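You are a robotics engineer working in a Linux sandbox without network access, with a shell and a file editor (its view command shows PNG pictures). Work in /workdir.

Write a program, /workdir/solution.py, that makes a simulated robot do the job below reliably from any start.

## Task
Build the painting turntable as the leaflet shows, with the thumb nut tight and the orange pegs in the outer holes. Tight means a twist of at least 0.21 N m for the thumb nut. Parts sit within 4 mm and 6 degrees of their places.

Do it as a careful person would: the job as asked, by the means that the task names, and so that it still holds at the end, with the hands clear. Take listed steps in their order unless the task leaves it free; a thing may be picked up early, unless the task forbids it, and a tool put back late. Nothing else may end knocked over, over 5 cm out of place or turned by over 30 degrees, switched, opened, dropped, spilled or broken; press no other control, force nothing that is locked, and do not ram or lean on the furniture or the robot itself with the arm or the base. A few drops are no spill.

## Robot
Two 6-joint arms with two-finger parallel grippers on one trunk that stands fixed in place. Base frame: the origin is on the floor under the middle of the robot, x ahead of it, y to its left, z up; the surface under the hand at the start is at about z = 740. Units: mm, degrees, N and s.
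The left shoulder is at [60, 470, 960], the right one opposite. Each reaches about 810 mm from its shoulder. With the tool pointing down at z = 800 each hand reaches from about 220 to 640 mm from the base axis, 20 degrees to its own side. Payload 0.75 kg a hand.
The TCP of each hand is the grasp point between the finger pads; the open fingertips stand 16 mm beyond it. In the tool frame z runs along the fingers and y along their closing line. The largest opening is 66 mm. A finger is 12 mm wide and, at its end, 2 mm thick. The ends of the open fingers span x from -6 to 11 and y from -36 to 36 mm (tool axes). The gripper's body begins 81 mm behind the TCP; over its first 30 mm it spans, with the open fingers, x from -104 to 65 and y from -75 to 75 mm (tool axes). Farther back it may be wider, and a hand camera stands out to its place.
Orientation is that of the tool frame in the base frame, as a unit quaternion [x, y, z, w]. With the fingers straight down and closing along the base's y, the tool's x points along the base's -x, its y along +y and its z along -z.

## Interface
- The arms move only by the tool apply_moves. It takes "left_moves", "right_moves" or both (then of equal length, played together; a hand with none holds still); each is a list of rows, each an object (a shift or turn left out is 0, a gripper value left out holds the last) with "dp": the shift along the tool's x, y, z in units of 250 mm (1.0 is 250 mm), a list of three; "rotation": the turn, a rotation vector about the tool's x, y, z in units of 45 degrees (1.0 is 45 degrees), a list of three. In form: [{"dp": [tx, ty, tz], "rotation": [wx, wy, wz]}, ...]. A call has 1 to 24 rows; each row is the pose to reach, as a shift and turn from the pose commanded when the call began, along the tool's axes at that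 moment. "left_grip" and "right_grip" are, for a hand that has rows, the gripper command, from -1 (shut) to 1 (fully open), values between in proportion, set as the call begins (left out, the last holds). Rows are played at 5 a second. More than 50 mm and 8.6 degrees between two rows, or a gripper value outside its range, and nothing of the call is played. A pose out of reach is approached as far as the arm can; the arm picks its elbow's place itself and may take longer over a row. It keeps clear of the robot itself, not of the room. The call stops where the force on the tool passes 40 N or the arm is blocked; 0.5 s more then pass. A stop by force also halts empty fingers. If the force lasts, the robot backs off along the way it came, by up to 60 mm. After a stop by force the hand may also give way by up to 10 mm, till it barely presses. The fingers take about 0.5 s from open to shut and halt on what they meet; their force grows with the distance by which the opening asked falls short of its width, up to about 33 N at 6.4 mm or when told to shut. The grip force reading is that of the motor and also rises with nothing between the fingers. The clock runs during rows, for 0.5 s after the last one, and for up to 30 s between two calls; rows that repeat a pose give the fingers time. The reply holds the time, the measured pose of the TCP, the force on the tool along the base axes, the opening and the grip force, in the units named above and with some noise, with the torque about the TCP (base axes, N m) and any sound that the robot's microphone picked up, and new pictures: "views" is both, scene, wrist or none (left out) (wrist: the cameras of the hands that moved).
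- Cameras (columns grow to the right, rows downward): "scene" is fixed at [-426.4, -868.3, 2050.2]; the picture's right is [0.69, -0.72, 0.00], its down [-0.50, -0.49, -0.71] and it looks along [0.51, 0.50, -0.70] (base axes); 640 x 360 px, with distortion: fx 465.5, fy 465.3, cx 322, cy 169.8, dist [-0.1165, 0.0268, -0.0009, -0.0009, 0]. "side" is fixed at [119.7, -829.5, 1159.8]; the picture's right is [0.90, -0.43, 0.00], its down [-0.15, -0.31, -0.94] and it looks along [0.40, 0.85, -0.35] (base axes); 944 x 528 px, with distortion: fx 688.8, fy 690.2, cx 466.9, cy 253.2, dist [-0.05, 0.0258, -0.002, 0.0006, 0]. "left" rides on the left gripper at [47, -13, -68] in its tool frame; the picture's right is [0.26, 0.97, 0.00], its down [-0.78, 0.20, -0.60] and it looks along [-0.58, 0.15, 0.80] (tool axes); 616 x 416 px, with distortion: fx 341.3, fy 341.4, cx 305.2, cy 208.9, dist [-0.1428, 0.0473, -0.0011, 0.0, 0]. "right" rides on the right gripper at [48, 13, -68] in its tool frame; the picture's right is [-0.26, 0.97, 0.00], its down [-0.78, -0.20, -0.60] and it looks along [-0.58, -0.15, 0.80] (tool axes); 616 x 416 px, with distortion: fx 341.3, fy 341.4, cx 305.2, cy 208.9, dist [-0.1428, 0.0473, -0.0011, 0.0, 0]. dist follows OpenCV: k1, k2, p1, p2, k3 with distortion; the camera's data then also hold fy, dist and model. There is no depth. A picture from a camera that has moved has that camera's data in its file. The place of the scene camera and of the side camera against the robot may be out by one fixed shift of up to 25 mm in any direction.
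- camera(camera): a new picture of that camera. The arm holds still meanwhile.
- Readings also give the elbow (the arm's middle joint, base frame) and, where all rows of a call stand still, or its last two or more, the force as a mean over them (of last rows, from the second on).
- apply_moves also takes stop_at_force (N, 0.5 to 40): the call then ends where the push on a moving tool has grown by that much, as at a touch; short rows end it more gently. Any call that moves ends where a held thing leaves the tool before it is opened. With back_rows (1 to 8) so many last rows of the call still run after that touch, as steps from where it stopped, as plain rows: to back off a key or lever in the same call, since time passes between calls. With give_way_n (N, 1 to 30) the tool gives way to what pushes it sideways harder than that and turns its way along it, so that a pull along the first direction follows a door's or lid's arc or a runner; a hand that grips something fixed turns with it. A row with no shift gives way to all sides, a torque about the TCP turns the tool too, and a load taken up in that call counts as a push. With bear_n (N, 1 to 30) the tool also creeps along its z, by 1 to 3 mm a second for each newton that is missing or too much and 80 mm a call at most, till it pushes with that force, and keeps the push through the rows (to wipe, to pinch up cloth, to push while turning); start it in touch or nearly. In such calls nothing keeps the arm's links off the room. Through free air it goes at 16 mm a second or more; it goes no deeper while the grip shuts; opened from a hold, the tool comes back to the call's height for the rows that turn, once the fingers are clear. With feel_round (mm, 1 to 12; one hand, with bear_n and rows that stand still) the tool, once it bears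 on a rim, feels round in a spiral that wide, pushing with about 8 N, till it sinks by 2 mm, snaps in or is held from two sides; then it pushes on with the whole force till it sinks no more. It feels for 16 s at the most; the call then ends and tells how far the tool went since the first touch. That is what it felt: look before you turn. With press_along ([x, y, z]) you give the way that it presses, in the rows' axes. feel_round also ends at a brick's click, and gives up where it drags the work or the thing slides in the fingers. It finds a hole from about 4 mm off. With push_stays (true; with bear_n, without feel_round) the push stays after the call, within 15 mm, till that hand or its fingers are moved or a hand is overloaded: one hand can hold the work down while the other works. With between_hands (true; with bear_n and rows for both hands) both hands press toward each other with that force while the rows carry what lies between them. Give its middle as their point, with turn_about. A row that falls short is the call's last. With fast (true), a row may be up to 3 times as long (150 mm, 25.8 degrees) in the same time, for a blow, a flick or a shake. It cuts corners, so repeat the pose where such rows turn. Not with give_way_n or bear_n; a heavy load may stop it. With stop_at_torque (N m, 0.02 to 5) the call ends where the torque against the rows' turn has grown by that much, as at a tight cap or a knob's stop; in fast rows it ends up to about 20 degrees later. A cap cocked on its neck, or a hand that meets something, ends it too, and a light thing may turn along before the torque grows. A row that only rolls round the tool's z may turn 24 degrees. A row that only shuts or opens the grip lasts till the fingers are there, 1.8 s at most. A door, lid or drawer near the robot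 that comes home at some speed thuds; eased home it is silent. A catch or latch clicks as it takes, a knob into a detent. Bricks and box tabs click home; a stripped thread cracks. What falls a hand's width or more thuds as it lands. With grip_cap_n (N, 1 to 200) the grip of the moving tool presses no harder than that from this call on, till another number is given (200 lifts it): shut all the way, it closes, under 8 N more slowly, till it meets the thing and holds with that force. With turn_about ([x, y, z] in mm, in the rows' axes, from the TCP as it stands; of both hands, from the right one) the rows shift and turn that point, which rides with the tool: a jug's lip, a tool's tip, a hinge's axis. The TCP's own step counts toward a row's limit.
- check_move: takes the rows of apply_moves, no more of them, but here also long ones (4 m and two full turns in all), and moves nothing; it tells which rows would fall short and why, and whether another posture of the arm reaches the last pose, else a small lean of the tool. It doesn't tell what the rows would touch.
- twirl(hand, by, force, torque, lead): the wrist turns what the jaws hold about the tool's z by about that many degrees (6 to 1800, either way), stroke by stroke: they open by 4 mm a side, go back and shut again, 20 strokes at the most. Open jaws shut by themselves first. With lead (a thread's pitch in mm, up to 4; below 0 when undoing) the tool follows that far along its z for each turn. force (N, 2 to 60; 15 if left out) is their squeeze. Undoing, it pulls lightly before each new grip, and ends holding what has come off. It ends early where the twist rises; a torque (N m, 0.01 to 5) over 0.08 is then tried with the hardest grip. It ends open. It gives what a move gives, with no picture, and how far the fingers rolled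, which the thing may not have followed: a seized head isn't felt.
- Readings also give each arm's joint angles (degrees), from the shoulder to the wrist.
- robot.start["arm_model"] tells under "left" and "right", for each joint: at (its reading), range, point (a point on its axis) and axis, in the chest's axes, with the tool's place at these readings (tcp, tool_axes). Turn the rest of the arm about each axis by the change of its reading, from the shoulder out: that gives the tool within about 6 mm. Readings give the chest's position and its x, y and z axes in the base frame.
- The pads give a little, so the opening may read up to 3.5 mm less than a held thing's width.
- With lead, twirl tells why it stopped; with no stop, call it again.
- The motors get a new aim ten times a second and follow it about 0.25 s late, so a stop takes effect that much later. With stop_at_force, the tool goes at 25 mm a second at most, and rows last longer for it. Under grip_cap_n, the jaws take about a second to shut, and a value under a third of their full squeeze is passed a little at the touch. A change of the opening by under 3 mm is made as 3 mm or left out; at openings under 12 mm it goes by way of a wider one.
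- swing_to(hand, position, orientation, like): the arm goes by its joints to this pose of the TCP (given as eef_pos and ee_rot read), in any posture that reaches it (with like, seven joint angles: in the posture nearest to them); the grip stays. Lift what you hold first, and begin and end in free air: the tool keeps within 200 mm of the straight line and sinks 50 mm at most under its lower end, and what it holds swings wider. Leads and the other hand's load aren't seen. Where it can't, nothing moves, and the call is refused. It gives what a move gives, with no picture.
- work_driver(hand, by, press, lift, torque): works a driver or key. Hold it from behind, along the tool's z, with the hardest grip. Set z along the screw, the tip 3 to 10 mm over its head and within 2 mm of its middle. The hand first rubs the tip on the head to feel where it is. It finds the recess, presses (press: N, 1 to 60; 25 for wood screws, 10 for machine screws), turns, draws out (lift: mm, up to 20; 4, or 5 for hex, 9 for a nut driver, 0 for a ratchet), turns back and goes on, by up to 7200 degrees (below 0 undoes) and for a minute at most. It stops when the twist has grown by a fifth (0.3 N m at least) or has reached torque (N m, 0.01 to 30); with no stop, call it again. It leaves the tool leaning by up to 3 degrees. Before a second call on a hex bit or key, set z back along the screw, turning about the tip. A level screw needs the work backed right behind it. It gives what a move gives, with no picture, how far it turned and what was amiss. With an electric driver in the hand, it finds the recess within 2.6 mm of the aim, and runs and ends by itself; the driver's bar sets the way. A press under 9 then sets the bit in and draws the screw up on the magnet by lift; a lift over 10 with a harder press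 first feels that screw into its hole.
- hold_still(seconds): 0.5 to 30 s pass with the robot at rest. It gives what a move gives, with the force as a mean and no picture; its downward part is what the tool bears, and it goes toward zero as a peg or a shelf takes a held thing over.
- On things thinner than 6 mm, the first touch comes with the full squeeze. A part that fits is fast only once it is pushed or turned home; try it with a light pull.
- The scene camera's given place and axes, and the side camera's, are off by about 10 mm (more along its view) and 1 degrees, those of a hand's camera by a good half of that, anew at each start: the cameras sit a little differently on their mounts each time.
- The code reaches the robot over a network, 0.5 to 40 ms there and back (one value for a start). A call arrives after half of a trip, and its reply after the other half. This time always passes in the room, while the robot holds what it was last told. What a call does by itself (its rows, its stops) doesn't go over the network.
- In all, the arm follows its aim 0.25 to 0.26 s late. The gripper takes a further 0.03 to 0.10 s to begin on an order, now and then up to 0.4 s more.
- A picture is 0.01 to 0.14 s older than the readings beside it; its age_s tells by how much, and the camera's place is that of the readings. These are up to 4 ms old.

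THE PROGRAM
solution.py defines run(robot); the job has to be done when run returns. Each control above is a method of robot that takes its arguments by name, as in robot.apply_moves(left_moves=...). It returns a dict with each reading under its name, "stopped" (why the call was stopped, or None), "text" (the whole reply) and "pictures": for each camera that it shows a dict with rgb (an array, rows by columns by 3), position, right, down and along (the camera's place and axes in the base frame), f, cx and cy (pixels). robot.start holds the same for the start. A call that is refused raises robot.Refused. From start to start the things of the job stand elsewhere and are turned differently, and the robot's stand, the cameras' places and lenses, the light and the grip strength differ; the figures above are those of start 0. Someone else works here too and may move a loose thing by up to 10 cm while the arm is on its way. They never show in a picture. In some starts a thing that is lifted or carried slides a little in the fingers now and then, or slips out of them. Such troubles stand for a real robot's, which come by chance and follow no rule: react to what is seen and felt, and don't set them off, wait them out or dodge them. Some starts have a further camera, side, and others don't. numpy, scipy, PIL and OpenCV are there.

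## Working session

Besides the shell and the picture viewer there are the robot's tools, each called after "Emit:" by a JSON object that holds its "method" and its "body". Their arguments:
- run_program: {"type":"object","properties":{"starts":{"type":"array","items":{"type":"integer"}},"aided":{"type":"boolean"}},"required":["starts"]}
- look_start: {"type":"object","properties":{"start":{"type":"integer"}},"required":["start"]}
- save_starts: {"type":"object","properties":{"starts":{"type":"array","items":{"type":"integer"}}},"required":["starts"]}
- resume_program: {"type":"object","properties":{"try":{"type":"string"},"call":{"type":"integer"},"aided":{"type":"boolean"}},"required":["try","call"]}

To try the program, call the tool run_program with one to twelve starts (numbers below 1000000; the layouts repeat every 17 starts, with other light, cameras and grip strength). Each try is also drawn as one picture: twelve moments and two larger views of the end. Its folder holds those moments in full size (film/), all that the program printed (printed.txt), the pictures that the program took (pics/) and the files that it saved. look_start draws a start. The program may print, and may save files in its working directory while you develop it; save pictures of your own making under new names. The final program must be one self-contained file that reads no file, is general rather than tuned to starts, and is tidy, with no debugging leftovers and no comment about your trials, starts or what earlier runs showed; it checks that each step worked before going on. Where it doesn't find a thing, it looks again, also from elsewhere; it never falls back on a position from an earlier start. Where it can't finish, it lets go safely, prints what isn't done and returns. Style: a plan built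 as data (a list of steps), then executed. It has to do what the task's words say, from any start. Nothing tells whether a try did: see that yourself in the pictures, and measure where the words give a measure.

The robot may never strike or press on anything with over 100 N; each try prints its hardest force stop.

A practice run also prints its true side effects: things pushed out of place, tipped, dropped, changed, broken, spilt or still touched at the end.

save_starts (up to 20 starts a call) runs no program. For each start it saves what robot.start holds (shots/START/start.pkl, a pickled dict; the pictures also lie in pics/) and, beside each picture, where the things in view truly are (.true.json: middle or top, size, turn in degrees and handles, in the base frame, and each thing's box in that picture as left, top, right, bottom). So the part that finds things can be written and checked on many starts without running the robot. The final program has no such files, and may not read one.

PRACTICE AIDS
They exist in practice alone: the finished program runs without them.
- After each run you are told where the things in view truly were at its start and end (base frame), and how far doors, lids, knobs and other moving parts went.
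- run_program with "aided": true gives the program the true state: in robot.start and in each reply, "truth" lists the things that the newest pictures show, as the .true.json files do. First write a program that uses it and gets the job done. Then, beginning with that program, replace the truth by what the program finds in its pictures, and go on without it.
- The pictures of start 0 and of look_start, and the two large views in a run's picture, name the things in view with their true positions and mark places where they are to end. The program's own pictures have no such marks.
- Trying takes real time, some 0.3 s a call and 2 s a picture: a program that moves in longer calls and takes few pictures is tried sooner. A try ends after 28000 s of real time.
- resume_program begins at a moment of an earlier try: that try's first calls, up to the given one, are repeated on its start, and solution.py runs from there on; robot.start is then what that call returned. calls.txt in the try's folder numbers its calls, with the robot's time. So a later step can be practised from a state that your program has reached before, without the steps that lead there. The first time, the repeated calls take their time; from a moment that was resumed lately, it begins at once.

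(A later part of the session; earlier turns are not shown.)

View /workdir/tmp/a.png

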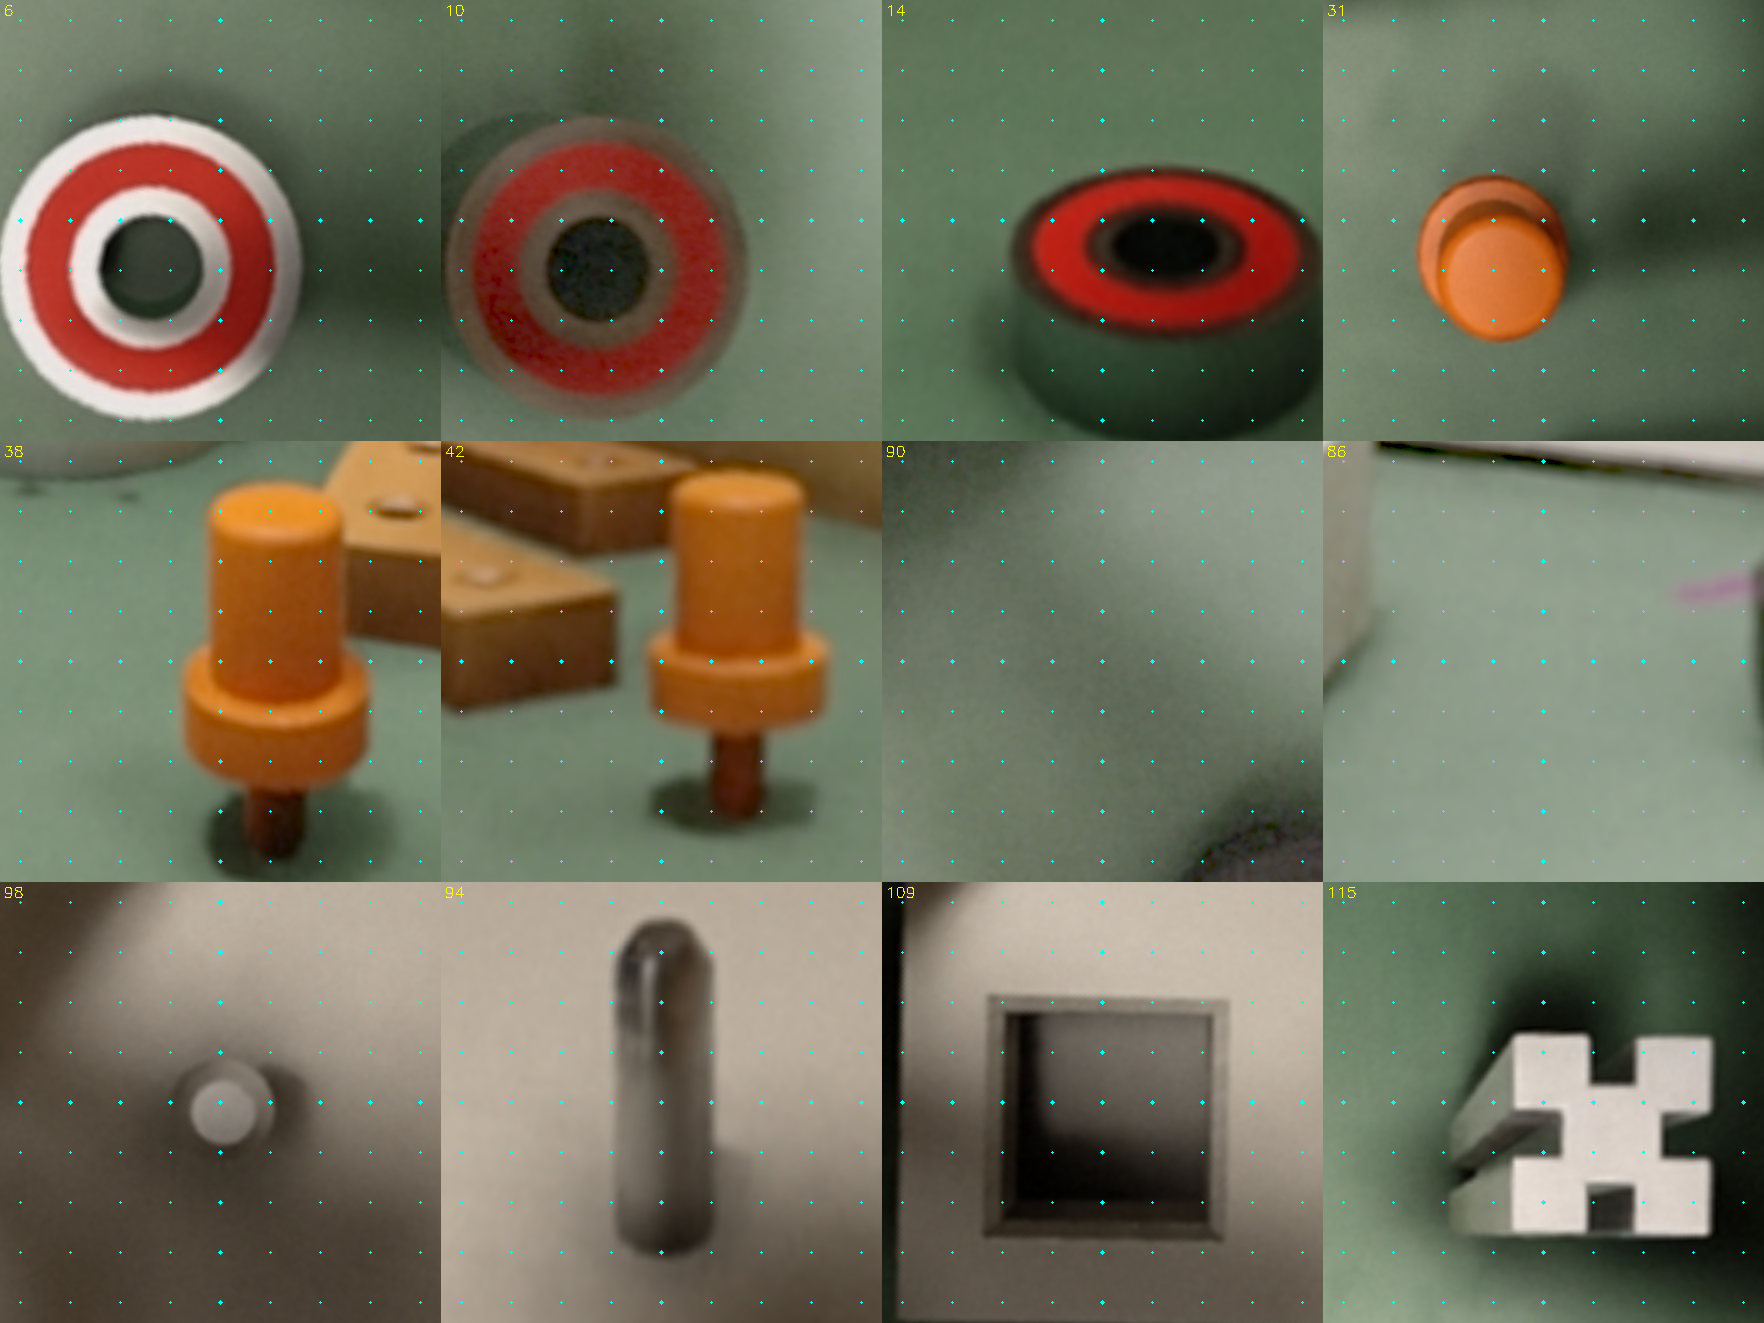

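View /workdir/tmp/b.png

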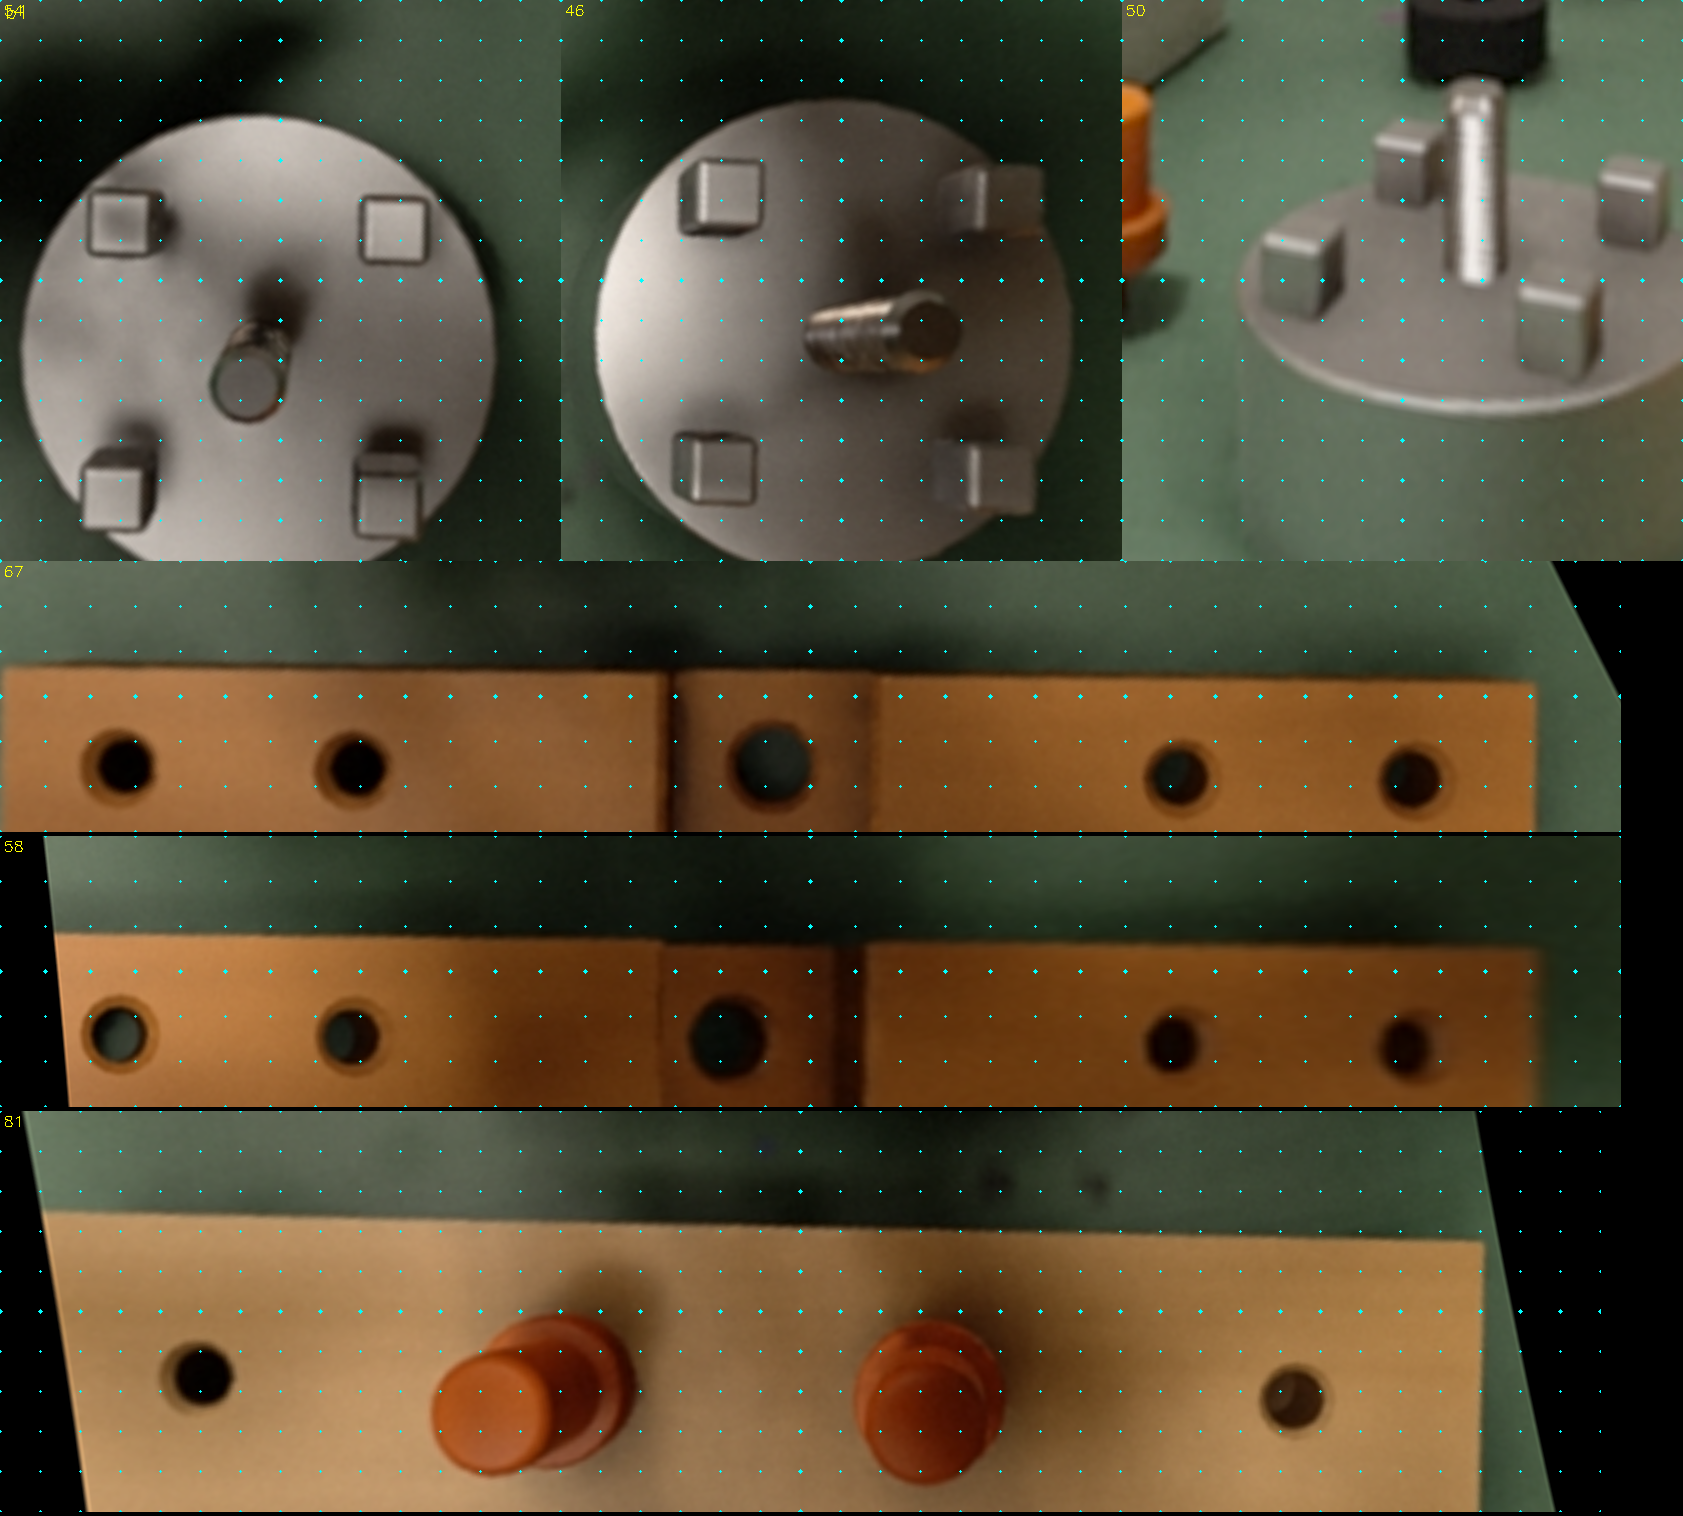

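```bash
cd /workdir; ls; ls dev runs tmp; cat dev/kin.py; cat dev/probe.py; cat dev/camu.py; cat dev/mont.py
```

```text
dev
pics
runs
shots
solution.py
start0
tmp
dev:
__pycache__
camu.py
fit0.py
fit1.py
fit2.py
fit2b.py
kin.py
met.py
mont.py
probe.py

runs:
001_start0
003_start3
004_start3
005_start3
006_start3

tmp:
a.png
b.png
b1.png
c.png
cal3.pkl
fit0.pkl
fit1.pkl
import numpy as np
from scipy.spatial.transform import Rotation as Rot
def rx(a):
    a=np.radians(a);c,s=np.cos(a),np.sin(a);return np.array([[1,0,0],[0,c,-s],[0,s,c]])
def ry(a):
    a=np.radians(a);c,s=np.cos(a),np.sin(a);return np.array([[c,0,s],[0,1,0],[-s,0,c]])
def rz(a):
    a=np.radians(a);c,s=np.cos(a),np.sin(a);return np.array([[c,-s,0],[s,c,0],[0,0,1]])
DOWN=np.diag([-1.,1,-1])
SH={'left':np.array([60,470,960.]),'right':np.array([60,-470,960.])}
SG={'left':-1,'right':1}
L1=np.hypot(300,59.55); A0=np.degrees(np.arctan2(59.55,300)); L2=300.; L3=199.75
def fk(h,q):
    q1,q2,_,q4,q5,q6,q7=q; s=SG[h]
    R=rz(s*q1)@ry(q2)
    e=SH[h]+R@np.array([59.55,0,300.])
    R=R@ry(q4)
    w=e+R@np.array([0,0,L2])
    R=R@rz(s*q5)@ry(q6)@rz(s*q7)
    return w+R[:,2]*L3,R,e,w
def orient(h,p,tilt,roll=0,swing=0):
    d=np.array(p[:2])-SH[h][:2]; az=np.degrees(np.arctan2(d[1],d[0]))+swing
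    return rz(az)@ry(-tilt)@DOWN@rz(roll)
def ik(h,p,R):
    s=SG[h]; w=np.array(p)-R[:,2]*L3-SH[h]
    az=np.degrees(np.arctan2(w[1],w[0])); r=np.hypot(w[0],w[1]); d=np.hypot(r,w[2])
    c=(d*d-L1*L1-L2*L2)/(2*L1*L2)
    if c>1: return None
    b=np.arccos(c)
    a=np.arctan2(r,w[2])-np.arctan2(L2*np.sin(b),L1+L2*np.cos(b))
    q2=np.degrees(a)-A0; q4=np.degrees(b)+A0
    M=(rz(az)@ry(q2+q4)).T@R
    q6=np.degrees(np.arccos(np.clip(M[2,2],-1,1))); q5=np.degrees(np.arctan2(M[1,2],M[0,2])); q7=np.degrees(np.arctan2(M[2,1],-M[2,0]))
    return np.array([s*az,q2,0,q4,s*q5,q6,s*q7])
import numpy as np, pickle, sys
from kin import *
np.set_printoptions(suppress=True,precision=2,linewidth=200)
def rv(R): return Rot.from_matrix(R).as_rotvec(degrees=True)
class P:
    def __init__(s,robot):
        s.robot=robot; s.r=robot.start; s.log=[]
        s.cmd={h:s.pose(h) for h in('left','right')}
    def pose(s,h): return np.array(s.r[h+'_eef_pos']),Rot.from_quat(s.r[h+'_ee_rot']).as_matrix()
    def call(s,name,**kw):
        r=getattr(s.robot,name)(**kw)
        if 'left_eef_pos' in r: s.r=r
        s.log.append((name,kw,r,dict(s.cmd)))
        return r
    def save(s): pickle.dump((s.robot.start,s.log),open('log.pkl','wb'))
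    def go(s,h,p,R=None,views='none',step=40,hold=0,quiet=False,**kw):
        p=np.array(p,float)
        if R is None: R=s.cmd[h][1]
        while True:
            p0,R0=s.cmd[h]
            d=R0.T@(p-p0); w=rv(R0.T@R)
            n=int(max(1,np.ceil(np.linalg.norm(d)/step),np.ceil(np.linalg.norm(w)/8)))
            m=min(n,24-hold)
            rows=[{'dp':list(d*(i+1)/n/250),'rotation':list(w*(i+1)/n/45)} for i in range(m)]
            rows+=[rows[-1]]*hold
            s.cmd[h]=(p0+R0@d*m/n,R0@Rot.from_rotvec(w*m/n,degrees=True).as_matrix())
            r=s.call('apply_moves',**{h+'_moves':rows,'views':views if m==n else 'none'},**kw)
            bad=r['stopped'] or any('out of reach' in k for k in r)
            if m==n or bad: break
        p1,R1=s.pose(h)
        if not quiet or bad: print(len(s.log),h,p,'err',p1-p,rv(R1@R.T),r['stopped'],r['time_s'],'F',r[h+'_force'],r[h+'_joint angles'],r[h+'_gripper_width'],[(k,r[k]) for k in r if 'reach' in k or 'sound' in k])
        if bad: s.cmd[h]=(p1,R1)
        return r
    def grip(s,h,w,views='none',**kw):
        r=s.call('apply_moves',**{h+'_moves':[{}],h+'_grip':float(np.clip(w/33-1,-1,1)),'views':views},**kw)
        print(len(s.log),h,'grip',w,r[h+'_gripper_width'],r[h+'_gripper_force'],r['time_s'],r['stopped']); return r
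    def cam(s,c): return s.call('camera',camera=c)
import time
LO=np.array([-173,-100,0,14,-173,-103,-173.]);HI=np.array([173,68.5,0,175,173,123,173.])
def ok(q): return q is not None and np.all(q>=LO) and np.all(q<=HI)
DB=np.array([.2,.85,0,.5,.25,.3,.3])
class J(P):
    def __init__(s,robot):
        super().__init__(robot); s.t0=time.time()
        s.qc={h:s.q(h) for h in s.cmd}
    def q(s,h): return ik(h,*s.pose(h))
    def play(s,h,qs,views='none',**kw):
        qs=list(qs)
        while qs:
            part,qs=qs[:24],qs[24:]
            p0,R0=fk(h,s.qc[h])[:2]; rows=[]
            for q in part:
                p,R=fk(h,q)[:2]; rows.append({'dp':list(R0.T@(p-p0)/250),'rotation':list(rv(R0.T@R)/45)})
            s.qc[h]=part[-1]; s.cmd[h]=fk(h,part[-1])[:2]
            r=s.call('apply_moves',**{h+'_moves':rows,'views':'none' if qs else views},**kw)
            if r['stopped'] or any('out of reach' in k for k in r):
                print('STOP',r['text']); s.qc[h]=s.q(h); break
        return r
    def path(s,h,q1,q0=None,step=40):
        q0=s.qc[h] if q0 is None else q0
        n=1
        while True:
            qs=[q0+(q1-q0)*i/n for i in range(n+1)]; T=[fk(h,q) for q in qs]
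            if all(np.linalg.norm(a[0]-b[0])<step and np.linalg.norm(rv(a[1].T@b[1]))<8 for a,b in zip(T,T[1:])): return qs[1:]
            n+=max(1,n//4)
    def jgo(s,h,q,views='none',**kw):
        qt=q+DB*np.sign(q-s.q(h))
        r=s.play(h,s.path(h,qt)+[qt],views,**kw)
        print(len(s.log),h,'%.0fs'%(time.time()-s.t0),r['time_s'],q,'dq',s.q(h)-q,'dp',s.pose(h)[0]-fk(h,q)[0],r[h+'_force']); return r
import numpy as np, cv2
def Kof(p): return np.array([[p['f'],0,p['cx']],[0,p['fy'],p['cy']],[0,0,1.]])
def Rof(p): 
    R=np.array([p['right'],p['down'],p['along']],float).T
    u,_,v=np.linalg.svd(R); return u@v
def rays(p,uv):
    n=cv2.undistortPointsIter(np.array(uv,float).reshape(-1,1,2),Kof(p),np.array(p['dist'],float),None,None,(3,30,1e-9)).reshape(-1,2)
    return np.c_[n,np.ones(len(n))]@Rof(p).T
def onz(p,uv,z):
    d=rays(p,uv); c=np.array(p['position']); return c+d*((z-c[2])/d[:,2])[:,None]
def proj(p,X):
    Y=(np.array(X,float).reshape(-1,3)-p['position'])@Rof(p)
    return cv2.projectPoints(Y,np.zeros(3),np.zeros(3),Kof(p),np.array(p['dist'],float))[0].reshape(-1,2)
def ortho(p,z,x0=200,x1=950,y0=-600,y1=550,s=1):
    xs=np.arange(x1,x0,-s);ys=np.arange(y1,y0,-s)
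    X=np.stack(np.meshgrid(xs,ys,indexing='ij'),-1).reshape(-1,2); X=np.c_[X,np.full(len(X),z)]
    uv=proj(p,X).reshape(len(xs),len(ys),2).astype('f4')
    return cv2.remap(p['rgb'][...,::-1],uv[...,0],uv[...,1],1)
import sys,cv2,numpy as np,os
def mont(files,out,cols=3,scale=1.0,rot=False,crop=None):
    ims=[]
    for f in files:
        i=cv2.imread(f) if isinstance(f,str) else f.copy()
        if crop: i=i[crop[1]:crop[3],crop[0]:crop[2]].copy()
        if rot: i=i[::-1,::-1].copy()
        i=cv2.resize(i,None,fx=scale,fy=scale,interpolation=cv2.INTER_CUBIC if scale>=1 else cv2.INTER_AREA)
        if isinstance(f,str): cv2.putText(i,os.path.basename(f)[:-4],(5,18),0,.6,(0,255,255),1)
        ims.append(i)
    H=max(i.shape[0] for i in ims);W=max(i.shape[1] for i in ims)
    ims=[cv2.copyMakeBorder(i,0,H-i.shape[0],0,W-i.shape[1],0) for i in ims]
    cols=min(cols,len(ims))
    while len(ims)%cols: ims.append(ims[0]*0)
    cv2.imwrite(out,np.vstack([np.hstack(ims[k:k+cols]) for k in range(0,len(ims),cols)]))
if __name__=='__main__':
    mont(sys.argv[4:],sys.argv[1],int(sys.argv[2]),float(sys.argv[3]))
```

```bash
cd /workdir; cat dev/fit0.py; cat dev/fit2b.py; cat dev/met.py; cat solution.py
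```

```text
import sys,pickle; sys.path.insert(0,'/workdir/dev')
from kin import *; from camu import *; from mont import mont
from scipy.optimize import least_squares
np.set_printoptions(suppress=True,precision=2,linewidth=200)
def rv(R): return np.degrees(cv2.Rodrigues(R)[0][:,0])
def ex(w): return cv2.Rodrigues(np.radians(np.array(w,float)))[0]
def pj(p,R,c,X):
    Y=(X-c)@R; z=np.maximum(Y[:,2],1); x=Y[:,0]/z;y=Y[:,1]/z; r=np.minimum(x*x+y*y,2); k1,k2,p1,p2,k3=p['dist']
    g=1+k1*r+k2*r*r
    return np.c_[p['f']*(x*g+2*p1*x*y+p2*(r+2*x*x))+p['cx'],p['fy']*(y*g+p1*(r+2*y*y)+2*p2*x*y)+p['cy']]
def sq(cx,cy,z,a,n,m=.06):
    t=np.linspace(-1+m,1-m,n)*a; P=[];T=[]
    for k in range(4):
        R=rz(90*k); P.append(np.c_[np.full(n,a),t,0*t]@R.T+[cx,cy,z]); T.append(np.tile(R[:,1],(n,1)))
    return np.vstack(P),np.vstack(T)
def model(d):
    a,s,k,t=d
    L=[sq(0,0,0,a,40)]+[sq(i*s,j*s,0,k,6,.3) for i in(-1,1) for j in(-1,1)]+[sq(0,0,-t,a,20)]
    P=np.vstack([l[0] for l in L]);T=np.vstack([l[1] for l in L])
    kind=np.r_[np.zeros(160),np.ones(96),np.full(80,2)]
    return P,T,kind
def samp(im,u): return cv2.remap(im,u[...,0].astype('f4'),u[...,1].astype('f4'),1,borderMode=cv2.BORDER_REPLICATE)
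def edges(p,g,mask,R,c,P,T,kind,B,rng):
    X=P+B; u=pj(p,R,c,X); N=np.cross(T,[0,0,1.]); N[kind==1]*=-1
    t=pj(p,R,c,X+T)-u; t/=np.linalg.norm(t,axis=1,keepdims=True); n=np.c_[t[:,1],-t[:,0]]
    N[kind==2]=[0,0,-1]
    n*=np.sign(((pj(p,R,c,X+N*.1)-u)*n).sum(1))[:,None]
    s=np.arange(-rng-1,rng+1.01,.5); U=u[:,None]+s[None,:,None]*n[:,None]
    pr=sum(samp(g,U+k*t[:,None]) for k in(-1,0,1))/3
    d=(pr[:,:-2]-pr[:,2:]); s=s[1:-1]
    d[kind==2]=abs(d[kind==2])
    i=np.clip(np.argmax(d*np.exp(-.5*(s/rng)**2),1),1,len(s)-2); r=np.arange(len(i))
    a,b,e=d[r,i-1],d[r,i],d[r,i+1]; off=s[i]+.5*np.clip(.5*(a-e)/np.minimum(a-2*b+e,-1e-6),-1,1)
    m=u+off[:,None]*n
    good=(b>3)&(samp(mask,m[:,None])[:,0]<.01)&(m>3).all(1)&(m<[612,412]).all(1)&(((X-c)@R)[:,2]>20)
    good&=(kind!=2)|(((c-X)*np.cross(T,[0,0,1.])).sum(1)>30)
    return m,n,good
def fingermask(ps):
    mx=np.percentile([p['rgb'].max(2) for p in ps],90,axis=0); return cv2.dilate((mx<45).astype('u1'),np.ones((9,9))).astype('f4')
def fitcam(p,mask,R,c,B,dims,coarse=True):
    g=cv2.GaussianBlur(p['rgb'][...,0].astype('f4'),(0,0),.6); P,T,kind=model(dims)
    if coarse:
        gg=cv2.GaussianBlur(g,(0,0),3); gx,gy=cv2.Sobel(gg,-1,1,0)/8*(1-mask),cv2.Sobel(gg,-1,0,1)/8*(1-mask)
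        X=P[kind==0]+B; u=pj(p,R,c,X); n=pj(p,R,c,X+np.cross(T[kind==0],[0,0,1.]))-u; t=pj(p,R,c,X+T[kind==0])-u; t/=np.linalg.norm(t,axis=1,keepdims=True); n2=np.c_[t[:,1],-t[:,0]]; n=n2*np.sign((n*n2).sum(1))[:,None]
        best=(-1e9,)
        for a in np.arange(-8,8.1,.7):
            for b in np.arange(-8,8.1,.7):
                R1=R@ex([a,b,0]); u=pj(p,R1,c,X)[:,None]; ins=(u[:,0]>0).all(1)&(u[:,0]<[615,415]).all(1)
                sc=(np.clip(-(samp(gx,u)[:,0]*n[:,0]+samp(gy,u)[:,0]*n[:,1]),-3,5)*ins).sum()
                if sc>best[0]: best=(sc,R1)
        R=best[1]
    for rng in ((14,10,7,5,3,2) if coarse else (5,3,2,2)):
        m,n,good=edges(p,g,mask,R,c,P,T,kind,B,rng)
        if rng>4: good&=kind!=2
        f=lambda x:np.r_[((pj(p,R@ex(x[:3]),c+x[3:],P[good]+B)-m[good])*n[good]).sum(1),x[:3]*.1,x[3:]*.03]
        r=least_squares(f,np.zeros(6),loss='cauchy',f_scale=rng/4); R=R@ex(r.x[:3]); c=c+r.x[3:]
    e=((pj(p,R,c,P+B)-m)*n).sum(1); good&=abs(e)<1.5
    return R,c,m,n,good,e
if __name__=='__main__':
    st,log=pickle.load(open('runs/005_start3/log.pkl','rb')); out=[];ims=[]
    B=np.array([560,-27,765.]); dims=[120,100,12,25]
    for h in('right','left'):
        L=[l for l in log[:76] if h in l[2].get('pictures',{})]; mask=fingermask([l[2]['pictures'][h] for l in L])
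        for l in L:
            p=l[2]['pictures'][h]; R0,c0=Rof(p),np.array(p['position'])
            R,c,m,n,good,e=fitcam(p,mask,R0,c0,B,dims)
            print(h,good.sum(),e[good].std().round(2),c-c0,rv(R@R0.T),rv(R0.T@R))
            im=p['rgb'][...,::-1].copy(); P,T,kind=model(dims)
            for u,gd in zip(pj(p,R,c,P+B),good): cv2.circle(im,(int(u[0]),int(u[1])),1,(0,0,255) if gd else (255,0,0),-1)
            ims.append(im); out.append((h,l[2],R,c,m,n,good,mask))
    pickle.dump(out,open('tmp/fit0.pkl','wb')); mont(ims[::6],'tmp/a.png',4,.75)
from fit0 import *
out,dims=pickle.load(open('tmp/fit1.pkl','rb')); B=np.array([560,-27,765.]); P=model(dims)[0]
def frames(h,q):
    q1,q2,_,q4,q5,q6,q7=q; s=SG[h]; ax=[];pt=[]
    R=rz(s*q1); ax+=[s*R[:,2],R[:,1]]; pt+=[SH[h],SH[h]]; R=R@ry(q2); e=SH[h]+R@np.array([59.55,0,300]); ax.append(R[:,1]); pt.append(e)
    R=R@ry(q4); w=e+R[:,2]*300; ax.append(s*R[:,2]); pt.append(w); R=R@rz(s*q5); ax.append(R[:,1]); pt.append(w); R=R@ry(q6); ax.append(s*R[:,2]); pt.append(w); R=R@rz(s*q7)
    return np.array(ax),np.array(pt),e,w,R
def tau(h,q):
    ax,pt,e,w,R=frames(h,q)
    ms=[(0.8,SH[h]+(e-SH[h])*.7,2),(0.9,e+(w-e)*.6,3),(0.95,w+R@np.array([-10,0,85]),6)]
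    return np.array([sum(np.dot(ax[j],np.cross(c-pt[j],[0,0,-9.81*m]))/1000 for m,c,k in ms if j<k) for j in range(6)])
D=[]
for h,r,R,c,m,n,g,mask in out:
    if g.sum()<150: continue
    p=r['pictures'][h]; f=lambda x:((pj(p,R@ex(x[:3]),c+x[3:],P[g]+B)-m[g])*n[g]).sum(1)
    e=f(np.zeros(6)); J=np.array([(f(1e-3*np.eye(6)[i])-e)/1e-3 for i in range(6)]).T
    C=np.linalg.inv(J.T@J)*(.3**2*10)+np.diag([.02]*3+[.1]*3)**2
    W=np.linalg.cholesky(np.linalg.inv(C)).T
    # joints from the camera's read pose
    Rc,cc=Rof(p),np.array(p['position'])
    D.append(dict(h=h,q=np.array(r[h+'_joint angles']),R=R,c=c,W=W,Rc=Rc,cc=cc))
for d in D: d['tau']=tau(d['h'],d['q'])
I=[0,1,3,4,5,6]
def res(x,raw=False):
    o=[]
    for d in D:
        h=d['h']; y=x[5:].reshape(2,-1)[int(h=='left')]
        dq=np.zeros(7); dq[I]=y[:6]+y[12:18]*d['tau']*USE[0]+y[18:24]*np.tanh(d['tau']/.05)*USE[1]
        p0,R0=fk(h,d['q'])[:2]; p1,R1=fk(h,d['q']+dq)[:2]
        R=R1@ex(y[6:9])@R0.T@d['Rc']; c=p1+R1@(R0.T@(d['cc']-p0)+y[9:12])
        Rb=rz(x[3]); R=Rb.T@R; c=B+Rb.T@(c-B-x[:3])/(1+x[4]/120)
        e=np.r_[Rot.from_matrix(d['R'].T@R).as_rotvec(degrees=True),c-d['c']]
        o.append(e if raw else d['W']@e)
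    if raw: return np.array(o)
    return np.r_[np.concatenate(o),x*.05,x[[13,37]]*3]
for USE in ((0,0),):
    x=np.zeros(53)
    for k in range(3):
        e=res(x); J=np.array([(res(x+1e-2*v)-e)/1e-2 for v in np.eye(len(x))]).T; dx=0*x
        for it in range(30):
            w=np.ones(len(e)); n=6*len(D); w[:n]=np.repeat(1/np.sqrt(1+((e+J@dx)[:n].reshape(-1,6)**2).mean(1)/(2+300*.7**it)),6)
            dx=-np.linalg.lstsq(J*w[:,None],e*w,rcond=None)[0]
        x+=dx
    print(USE,np.median(abs(res(x))),'base',B+x[:3],x[3:5]); print(x[5:].reshape(8,6)); e=res(x,True); print(np.median(abs(e),0)*1.48)
pickle.dump(x,open('tmp/cal3.pkl','wb'))
from fit0 import *
import json,glob
X=pickle.load(open('tmp/cal3.pkl','rb'))
st,log=pickle.load(open('runs/006_start3/log.pkl','rb'))
names=sorted(glob.glob('runs/006_start3/pics/*.png'))[4:]
V={}
for f,l in zip(names,[l for l in log if l[2].get('pictures')]):
    r=l[2]; h=list(r['pictures'])[0]; p=r['pictures'][h]; y=X[5:].reshape(2,-1)[int(h=='left')]
    q=np.array(r[h+'_joint angles']); p0,R0=fk(h,q)[:2]; p1,R1=fk(h,q+np.insert(y[:6],2,0))[:2]
    R=R1@ex(y[6:9])@R0.T@Rof(p); c=p1+R1@(R0.T@(p['position']-p0)+y[9:12])
    V[int(f.split('/')[-1][:3])]=dict(p=p,R=R,c=c,h=h,w=r[h+'_gripper_width'],Rt=R1,pt=p1,r=r)
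def rect(n,o,ex_,ey_,half,s=10,gain=1,grid=5):
    v=V[n]; a=np.arange(-half[0],half[0]+1e-6,1/s); b=np.arange(half[1],-half[1]-1e-6,-1/s)
    P=np.array(o)+a[None,:,None]*np.array(ex_)+b[:,None,None]*np.array(ey_)
    u=pj(v['p'],v['R'],v['c'],P.reshape(-1,3)).reshape(len(b),len(a),2).astype('f4')
    im=cv2.remap(v['p']['rgb'][...,::-1],u[...,0],u[...,1],cv2.INTER_CUBIC); im=(255*(im/255.)**(1/gain)).astype('u1')
    for i in np.arange(-100,101,grid):
        for j in np.arange(-100,101,grid):
            cv2.circle(im,(int((i+half[0])*s),int((half[1]-j)*s)),2 if i==0 or j==0 else 1,(255,255,0),-1)
    cv2.putText(im,'%d'%n,(3,15),0,.5,(0,255,255),1); return im
def top(n,o,half,s=10,yaw=0,**k): return rect(n,o,rz(yaw)[:,0],rz(yaw)[:,1],half,s,**k)
def side(n,o,half,s=10,**k):
    d=np.array(o)-V[n]['c']; d[2]=0; d/=np.linalg.norm(d); return rect(n,o,np.cross(d,[0,0,1]),[0,0,1],half,s,**k)
def tri(obs):
    A=np.zeros((3,3));b=np.zeros(3)
    for n,uv in obs:
        v=V[n];p=v['p']; d=cv2.undistortPoints(np.array([[uv]],float),Kof(p),np.array(p['dist']))[0,0]; d=v['R']@np.r_[d,1]; d/=np.linalg.norm(d); M=np.eye(3)-np.outer(d,d); A+=M;b+=M@v['c']
    return np.linalg.solve(A,b)
if __name__=='__main__':
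    print({k:v['w'] for k,v in V.items()})
    ims=[top(6,[384,-469,749],(22,22)),top(10,[384,-469,749],(22,22),gain=2),side(14,[384,-469,749],(22,22)),top(31,[425,-310,773],(22,22)),side(38,[425,-310,756],(22,22),gain=1.5),side(42,[425,-310,756],(22,22),gain=1.5),
      top(90,[650,-190,754],(22,22),gain=2.5),side(86,[650,-190,754],(22,22),gain=2.5),top(98,[560,-38,790],(22,22)),side(94,[560,-38,780],(22,22)),top(109,[458,-136,765],(22,22)),top(115,[368,333,836],(22,22),yaw=-14)]
    mont(ims,'tmp/a.png',4,1)
    mont([top(54,[537,-248,762],(35,35),8,-6),top(46,[537,-248,762],(35,35),8,-6),side(50,[537,-248,764],(35,35),8,gain=1.4)],'tmp/b1.png',3,1)
    mont(['tmp/b1.png',top(67,[554,-316,752],(90,15),9,-2),top(58,[554,-316,752],(90,15),9,-2),top(81,[570,-425,756],(100,25),8,0)],'tmp/b.png',1,1)
    im=cv2.imread('tmp/b.png'); H=im.shape[0]//4; cv2.imwrite('tmp/b.png',np.vstack([im[:H],im[H:H+275],im[2*H:2*H+275],im[3*H:3*H+405]]))
import sys; sys.path.insert(0,'/workdir/dev')
from probe import *
CAM={'left':(np.array([47.4,-13,-67.5]),Rot.from_rotvec([-31.17,-23.96,72.42],degrees=True).as_matrix()),'right':(np.array([47.6,12.3,-68.6]),Rot.from_rotvec([-25.67,-33.39,100.82],degrees=True).as_matrix())}
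X=pickle.load(open('/workdir/tmp/cal3.pkl','rb'))
OFF={h:np.insert(X[5:].reshape(2,-1)[int(h=='left')][:6],2,0) for h in SG}
def run(robot):
    b=J(robot); rng=np.random.default_rng(1)
    def look(h,T,zmin,views):
        for tilt,roll,swing in views:
            for d in range(30,200,8):
                R=orient(h,T,tilt,0,swing)@rz(roll)
                p=np.array(T)-R@(CAM[h][1][:,2]*d)+R@np.array([0,0,5])
                q=ik(h,p,R)
                low=min([(p+R@np.array([x,y,-81]))[2] for x in(-104,65) for y in(-75,75)]+[(p+R@np.array([x,y,16]))[2] for x in(-6,11) for y in(-36,36)]+[(p+R@[65,0,-55])[2]])
                if q is not None and ok(q-OFF[h]) and low>zmin: break
            else: print('none',T,tilt,roll); continue
            q=q-OFF[h]
            if min(fk(h,x)[0][2] for x in b.path(h,q))<zmin+12 or np.abs(q-b.q(h)).max()>25:
                p0,R0=b.pose(h); qu=ik(h,p0+[-15,0,70],R0)
                if ok(qu): b.jgo(h,qu)
                qu=ik(h,p+[-15,0,70],R)
                if ok(qu): b.jgo(h,qu-OFF[h])
            b.jgo(h,q,'wrist'); print('   ',T,tilt,roll,swing)
    try:
        park={h:ik(h,np.array([250,-SG[h]*420,1000]),orient(h,[250,-SG[h]*420],0)) for h in SG}
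        for h in SG: b.jgo(h,park[h])
        h='right'
        look(h,[384,-469,745],770,[(-30,0,0),(0,0,0),(25,0,0),(25,0,60)])
        for w in (56,46,36,26,16,8,0): b.grip(h,w,'wrist')
        b.grip(h,66)
        look(h,[425,-310,756],770,[(-30,0,0),(0,0,0),(30,0,0),(40,0,-50)])
        look(h,[537,-248,770],800,[(-10,0,0),(30,0,0),(40,0,40),(30,160,0)])
        look(h,[554,-316,752],800,[(0,0,0),(20,0,60),(30,160,0)])
        look(h,[580,-425,760],800,[(0,0,0),(20,0,60),(30,160,0)])
        look(h,[650,-190,750],795,[(30,0,0),(45,0,0),(35,160,0)])
        look(h,[560,-38,785],815,[(25,0,0),(45,0,0),(35,160,0)])
        look(h,[460,-138,765],795,[(0,0,0),(30,0,0),(30,160,0)])
        b.jgo(h,ik(h,np.array([400,-200,950]),orient(h,[400,-200],0))); b.jgo(h,park[h])
        h='left'
        look(h,[368,333,830],850,[(-30,0,0),(0,0,0),(30,0,0),(30,0,-50),(30,160,0)])
        for w in (56,46,36,26,16,8,0): b.grip(h,w,'wrist')
        b.grip(h,66)
        look(h,[584,369,830],850,[(20,0,0),(30,160,0)])
        look(h,[470,210,790],850,[(0,0,0),(20,0,40),(30,160,0)])
        look(h,[460,62,765],850,[(10,0,0),(30,160,0)])
        b.jgo(h,ik(h,np.array([400,200,950]),orient(h,[400,200],0))); b.jgo(h,park[h])
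    finally: b.save()
```

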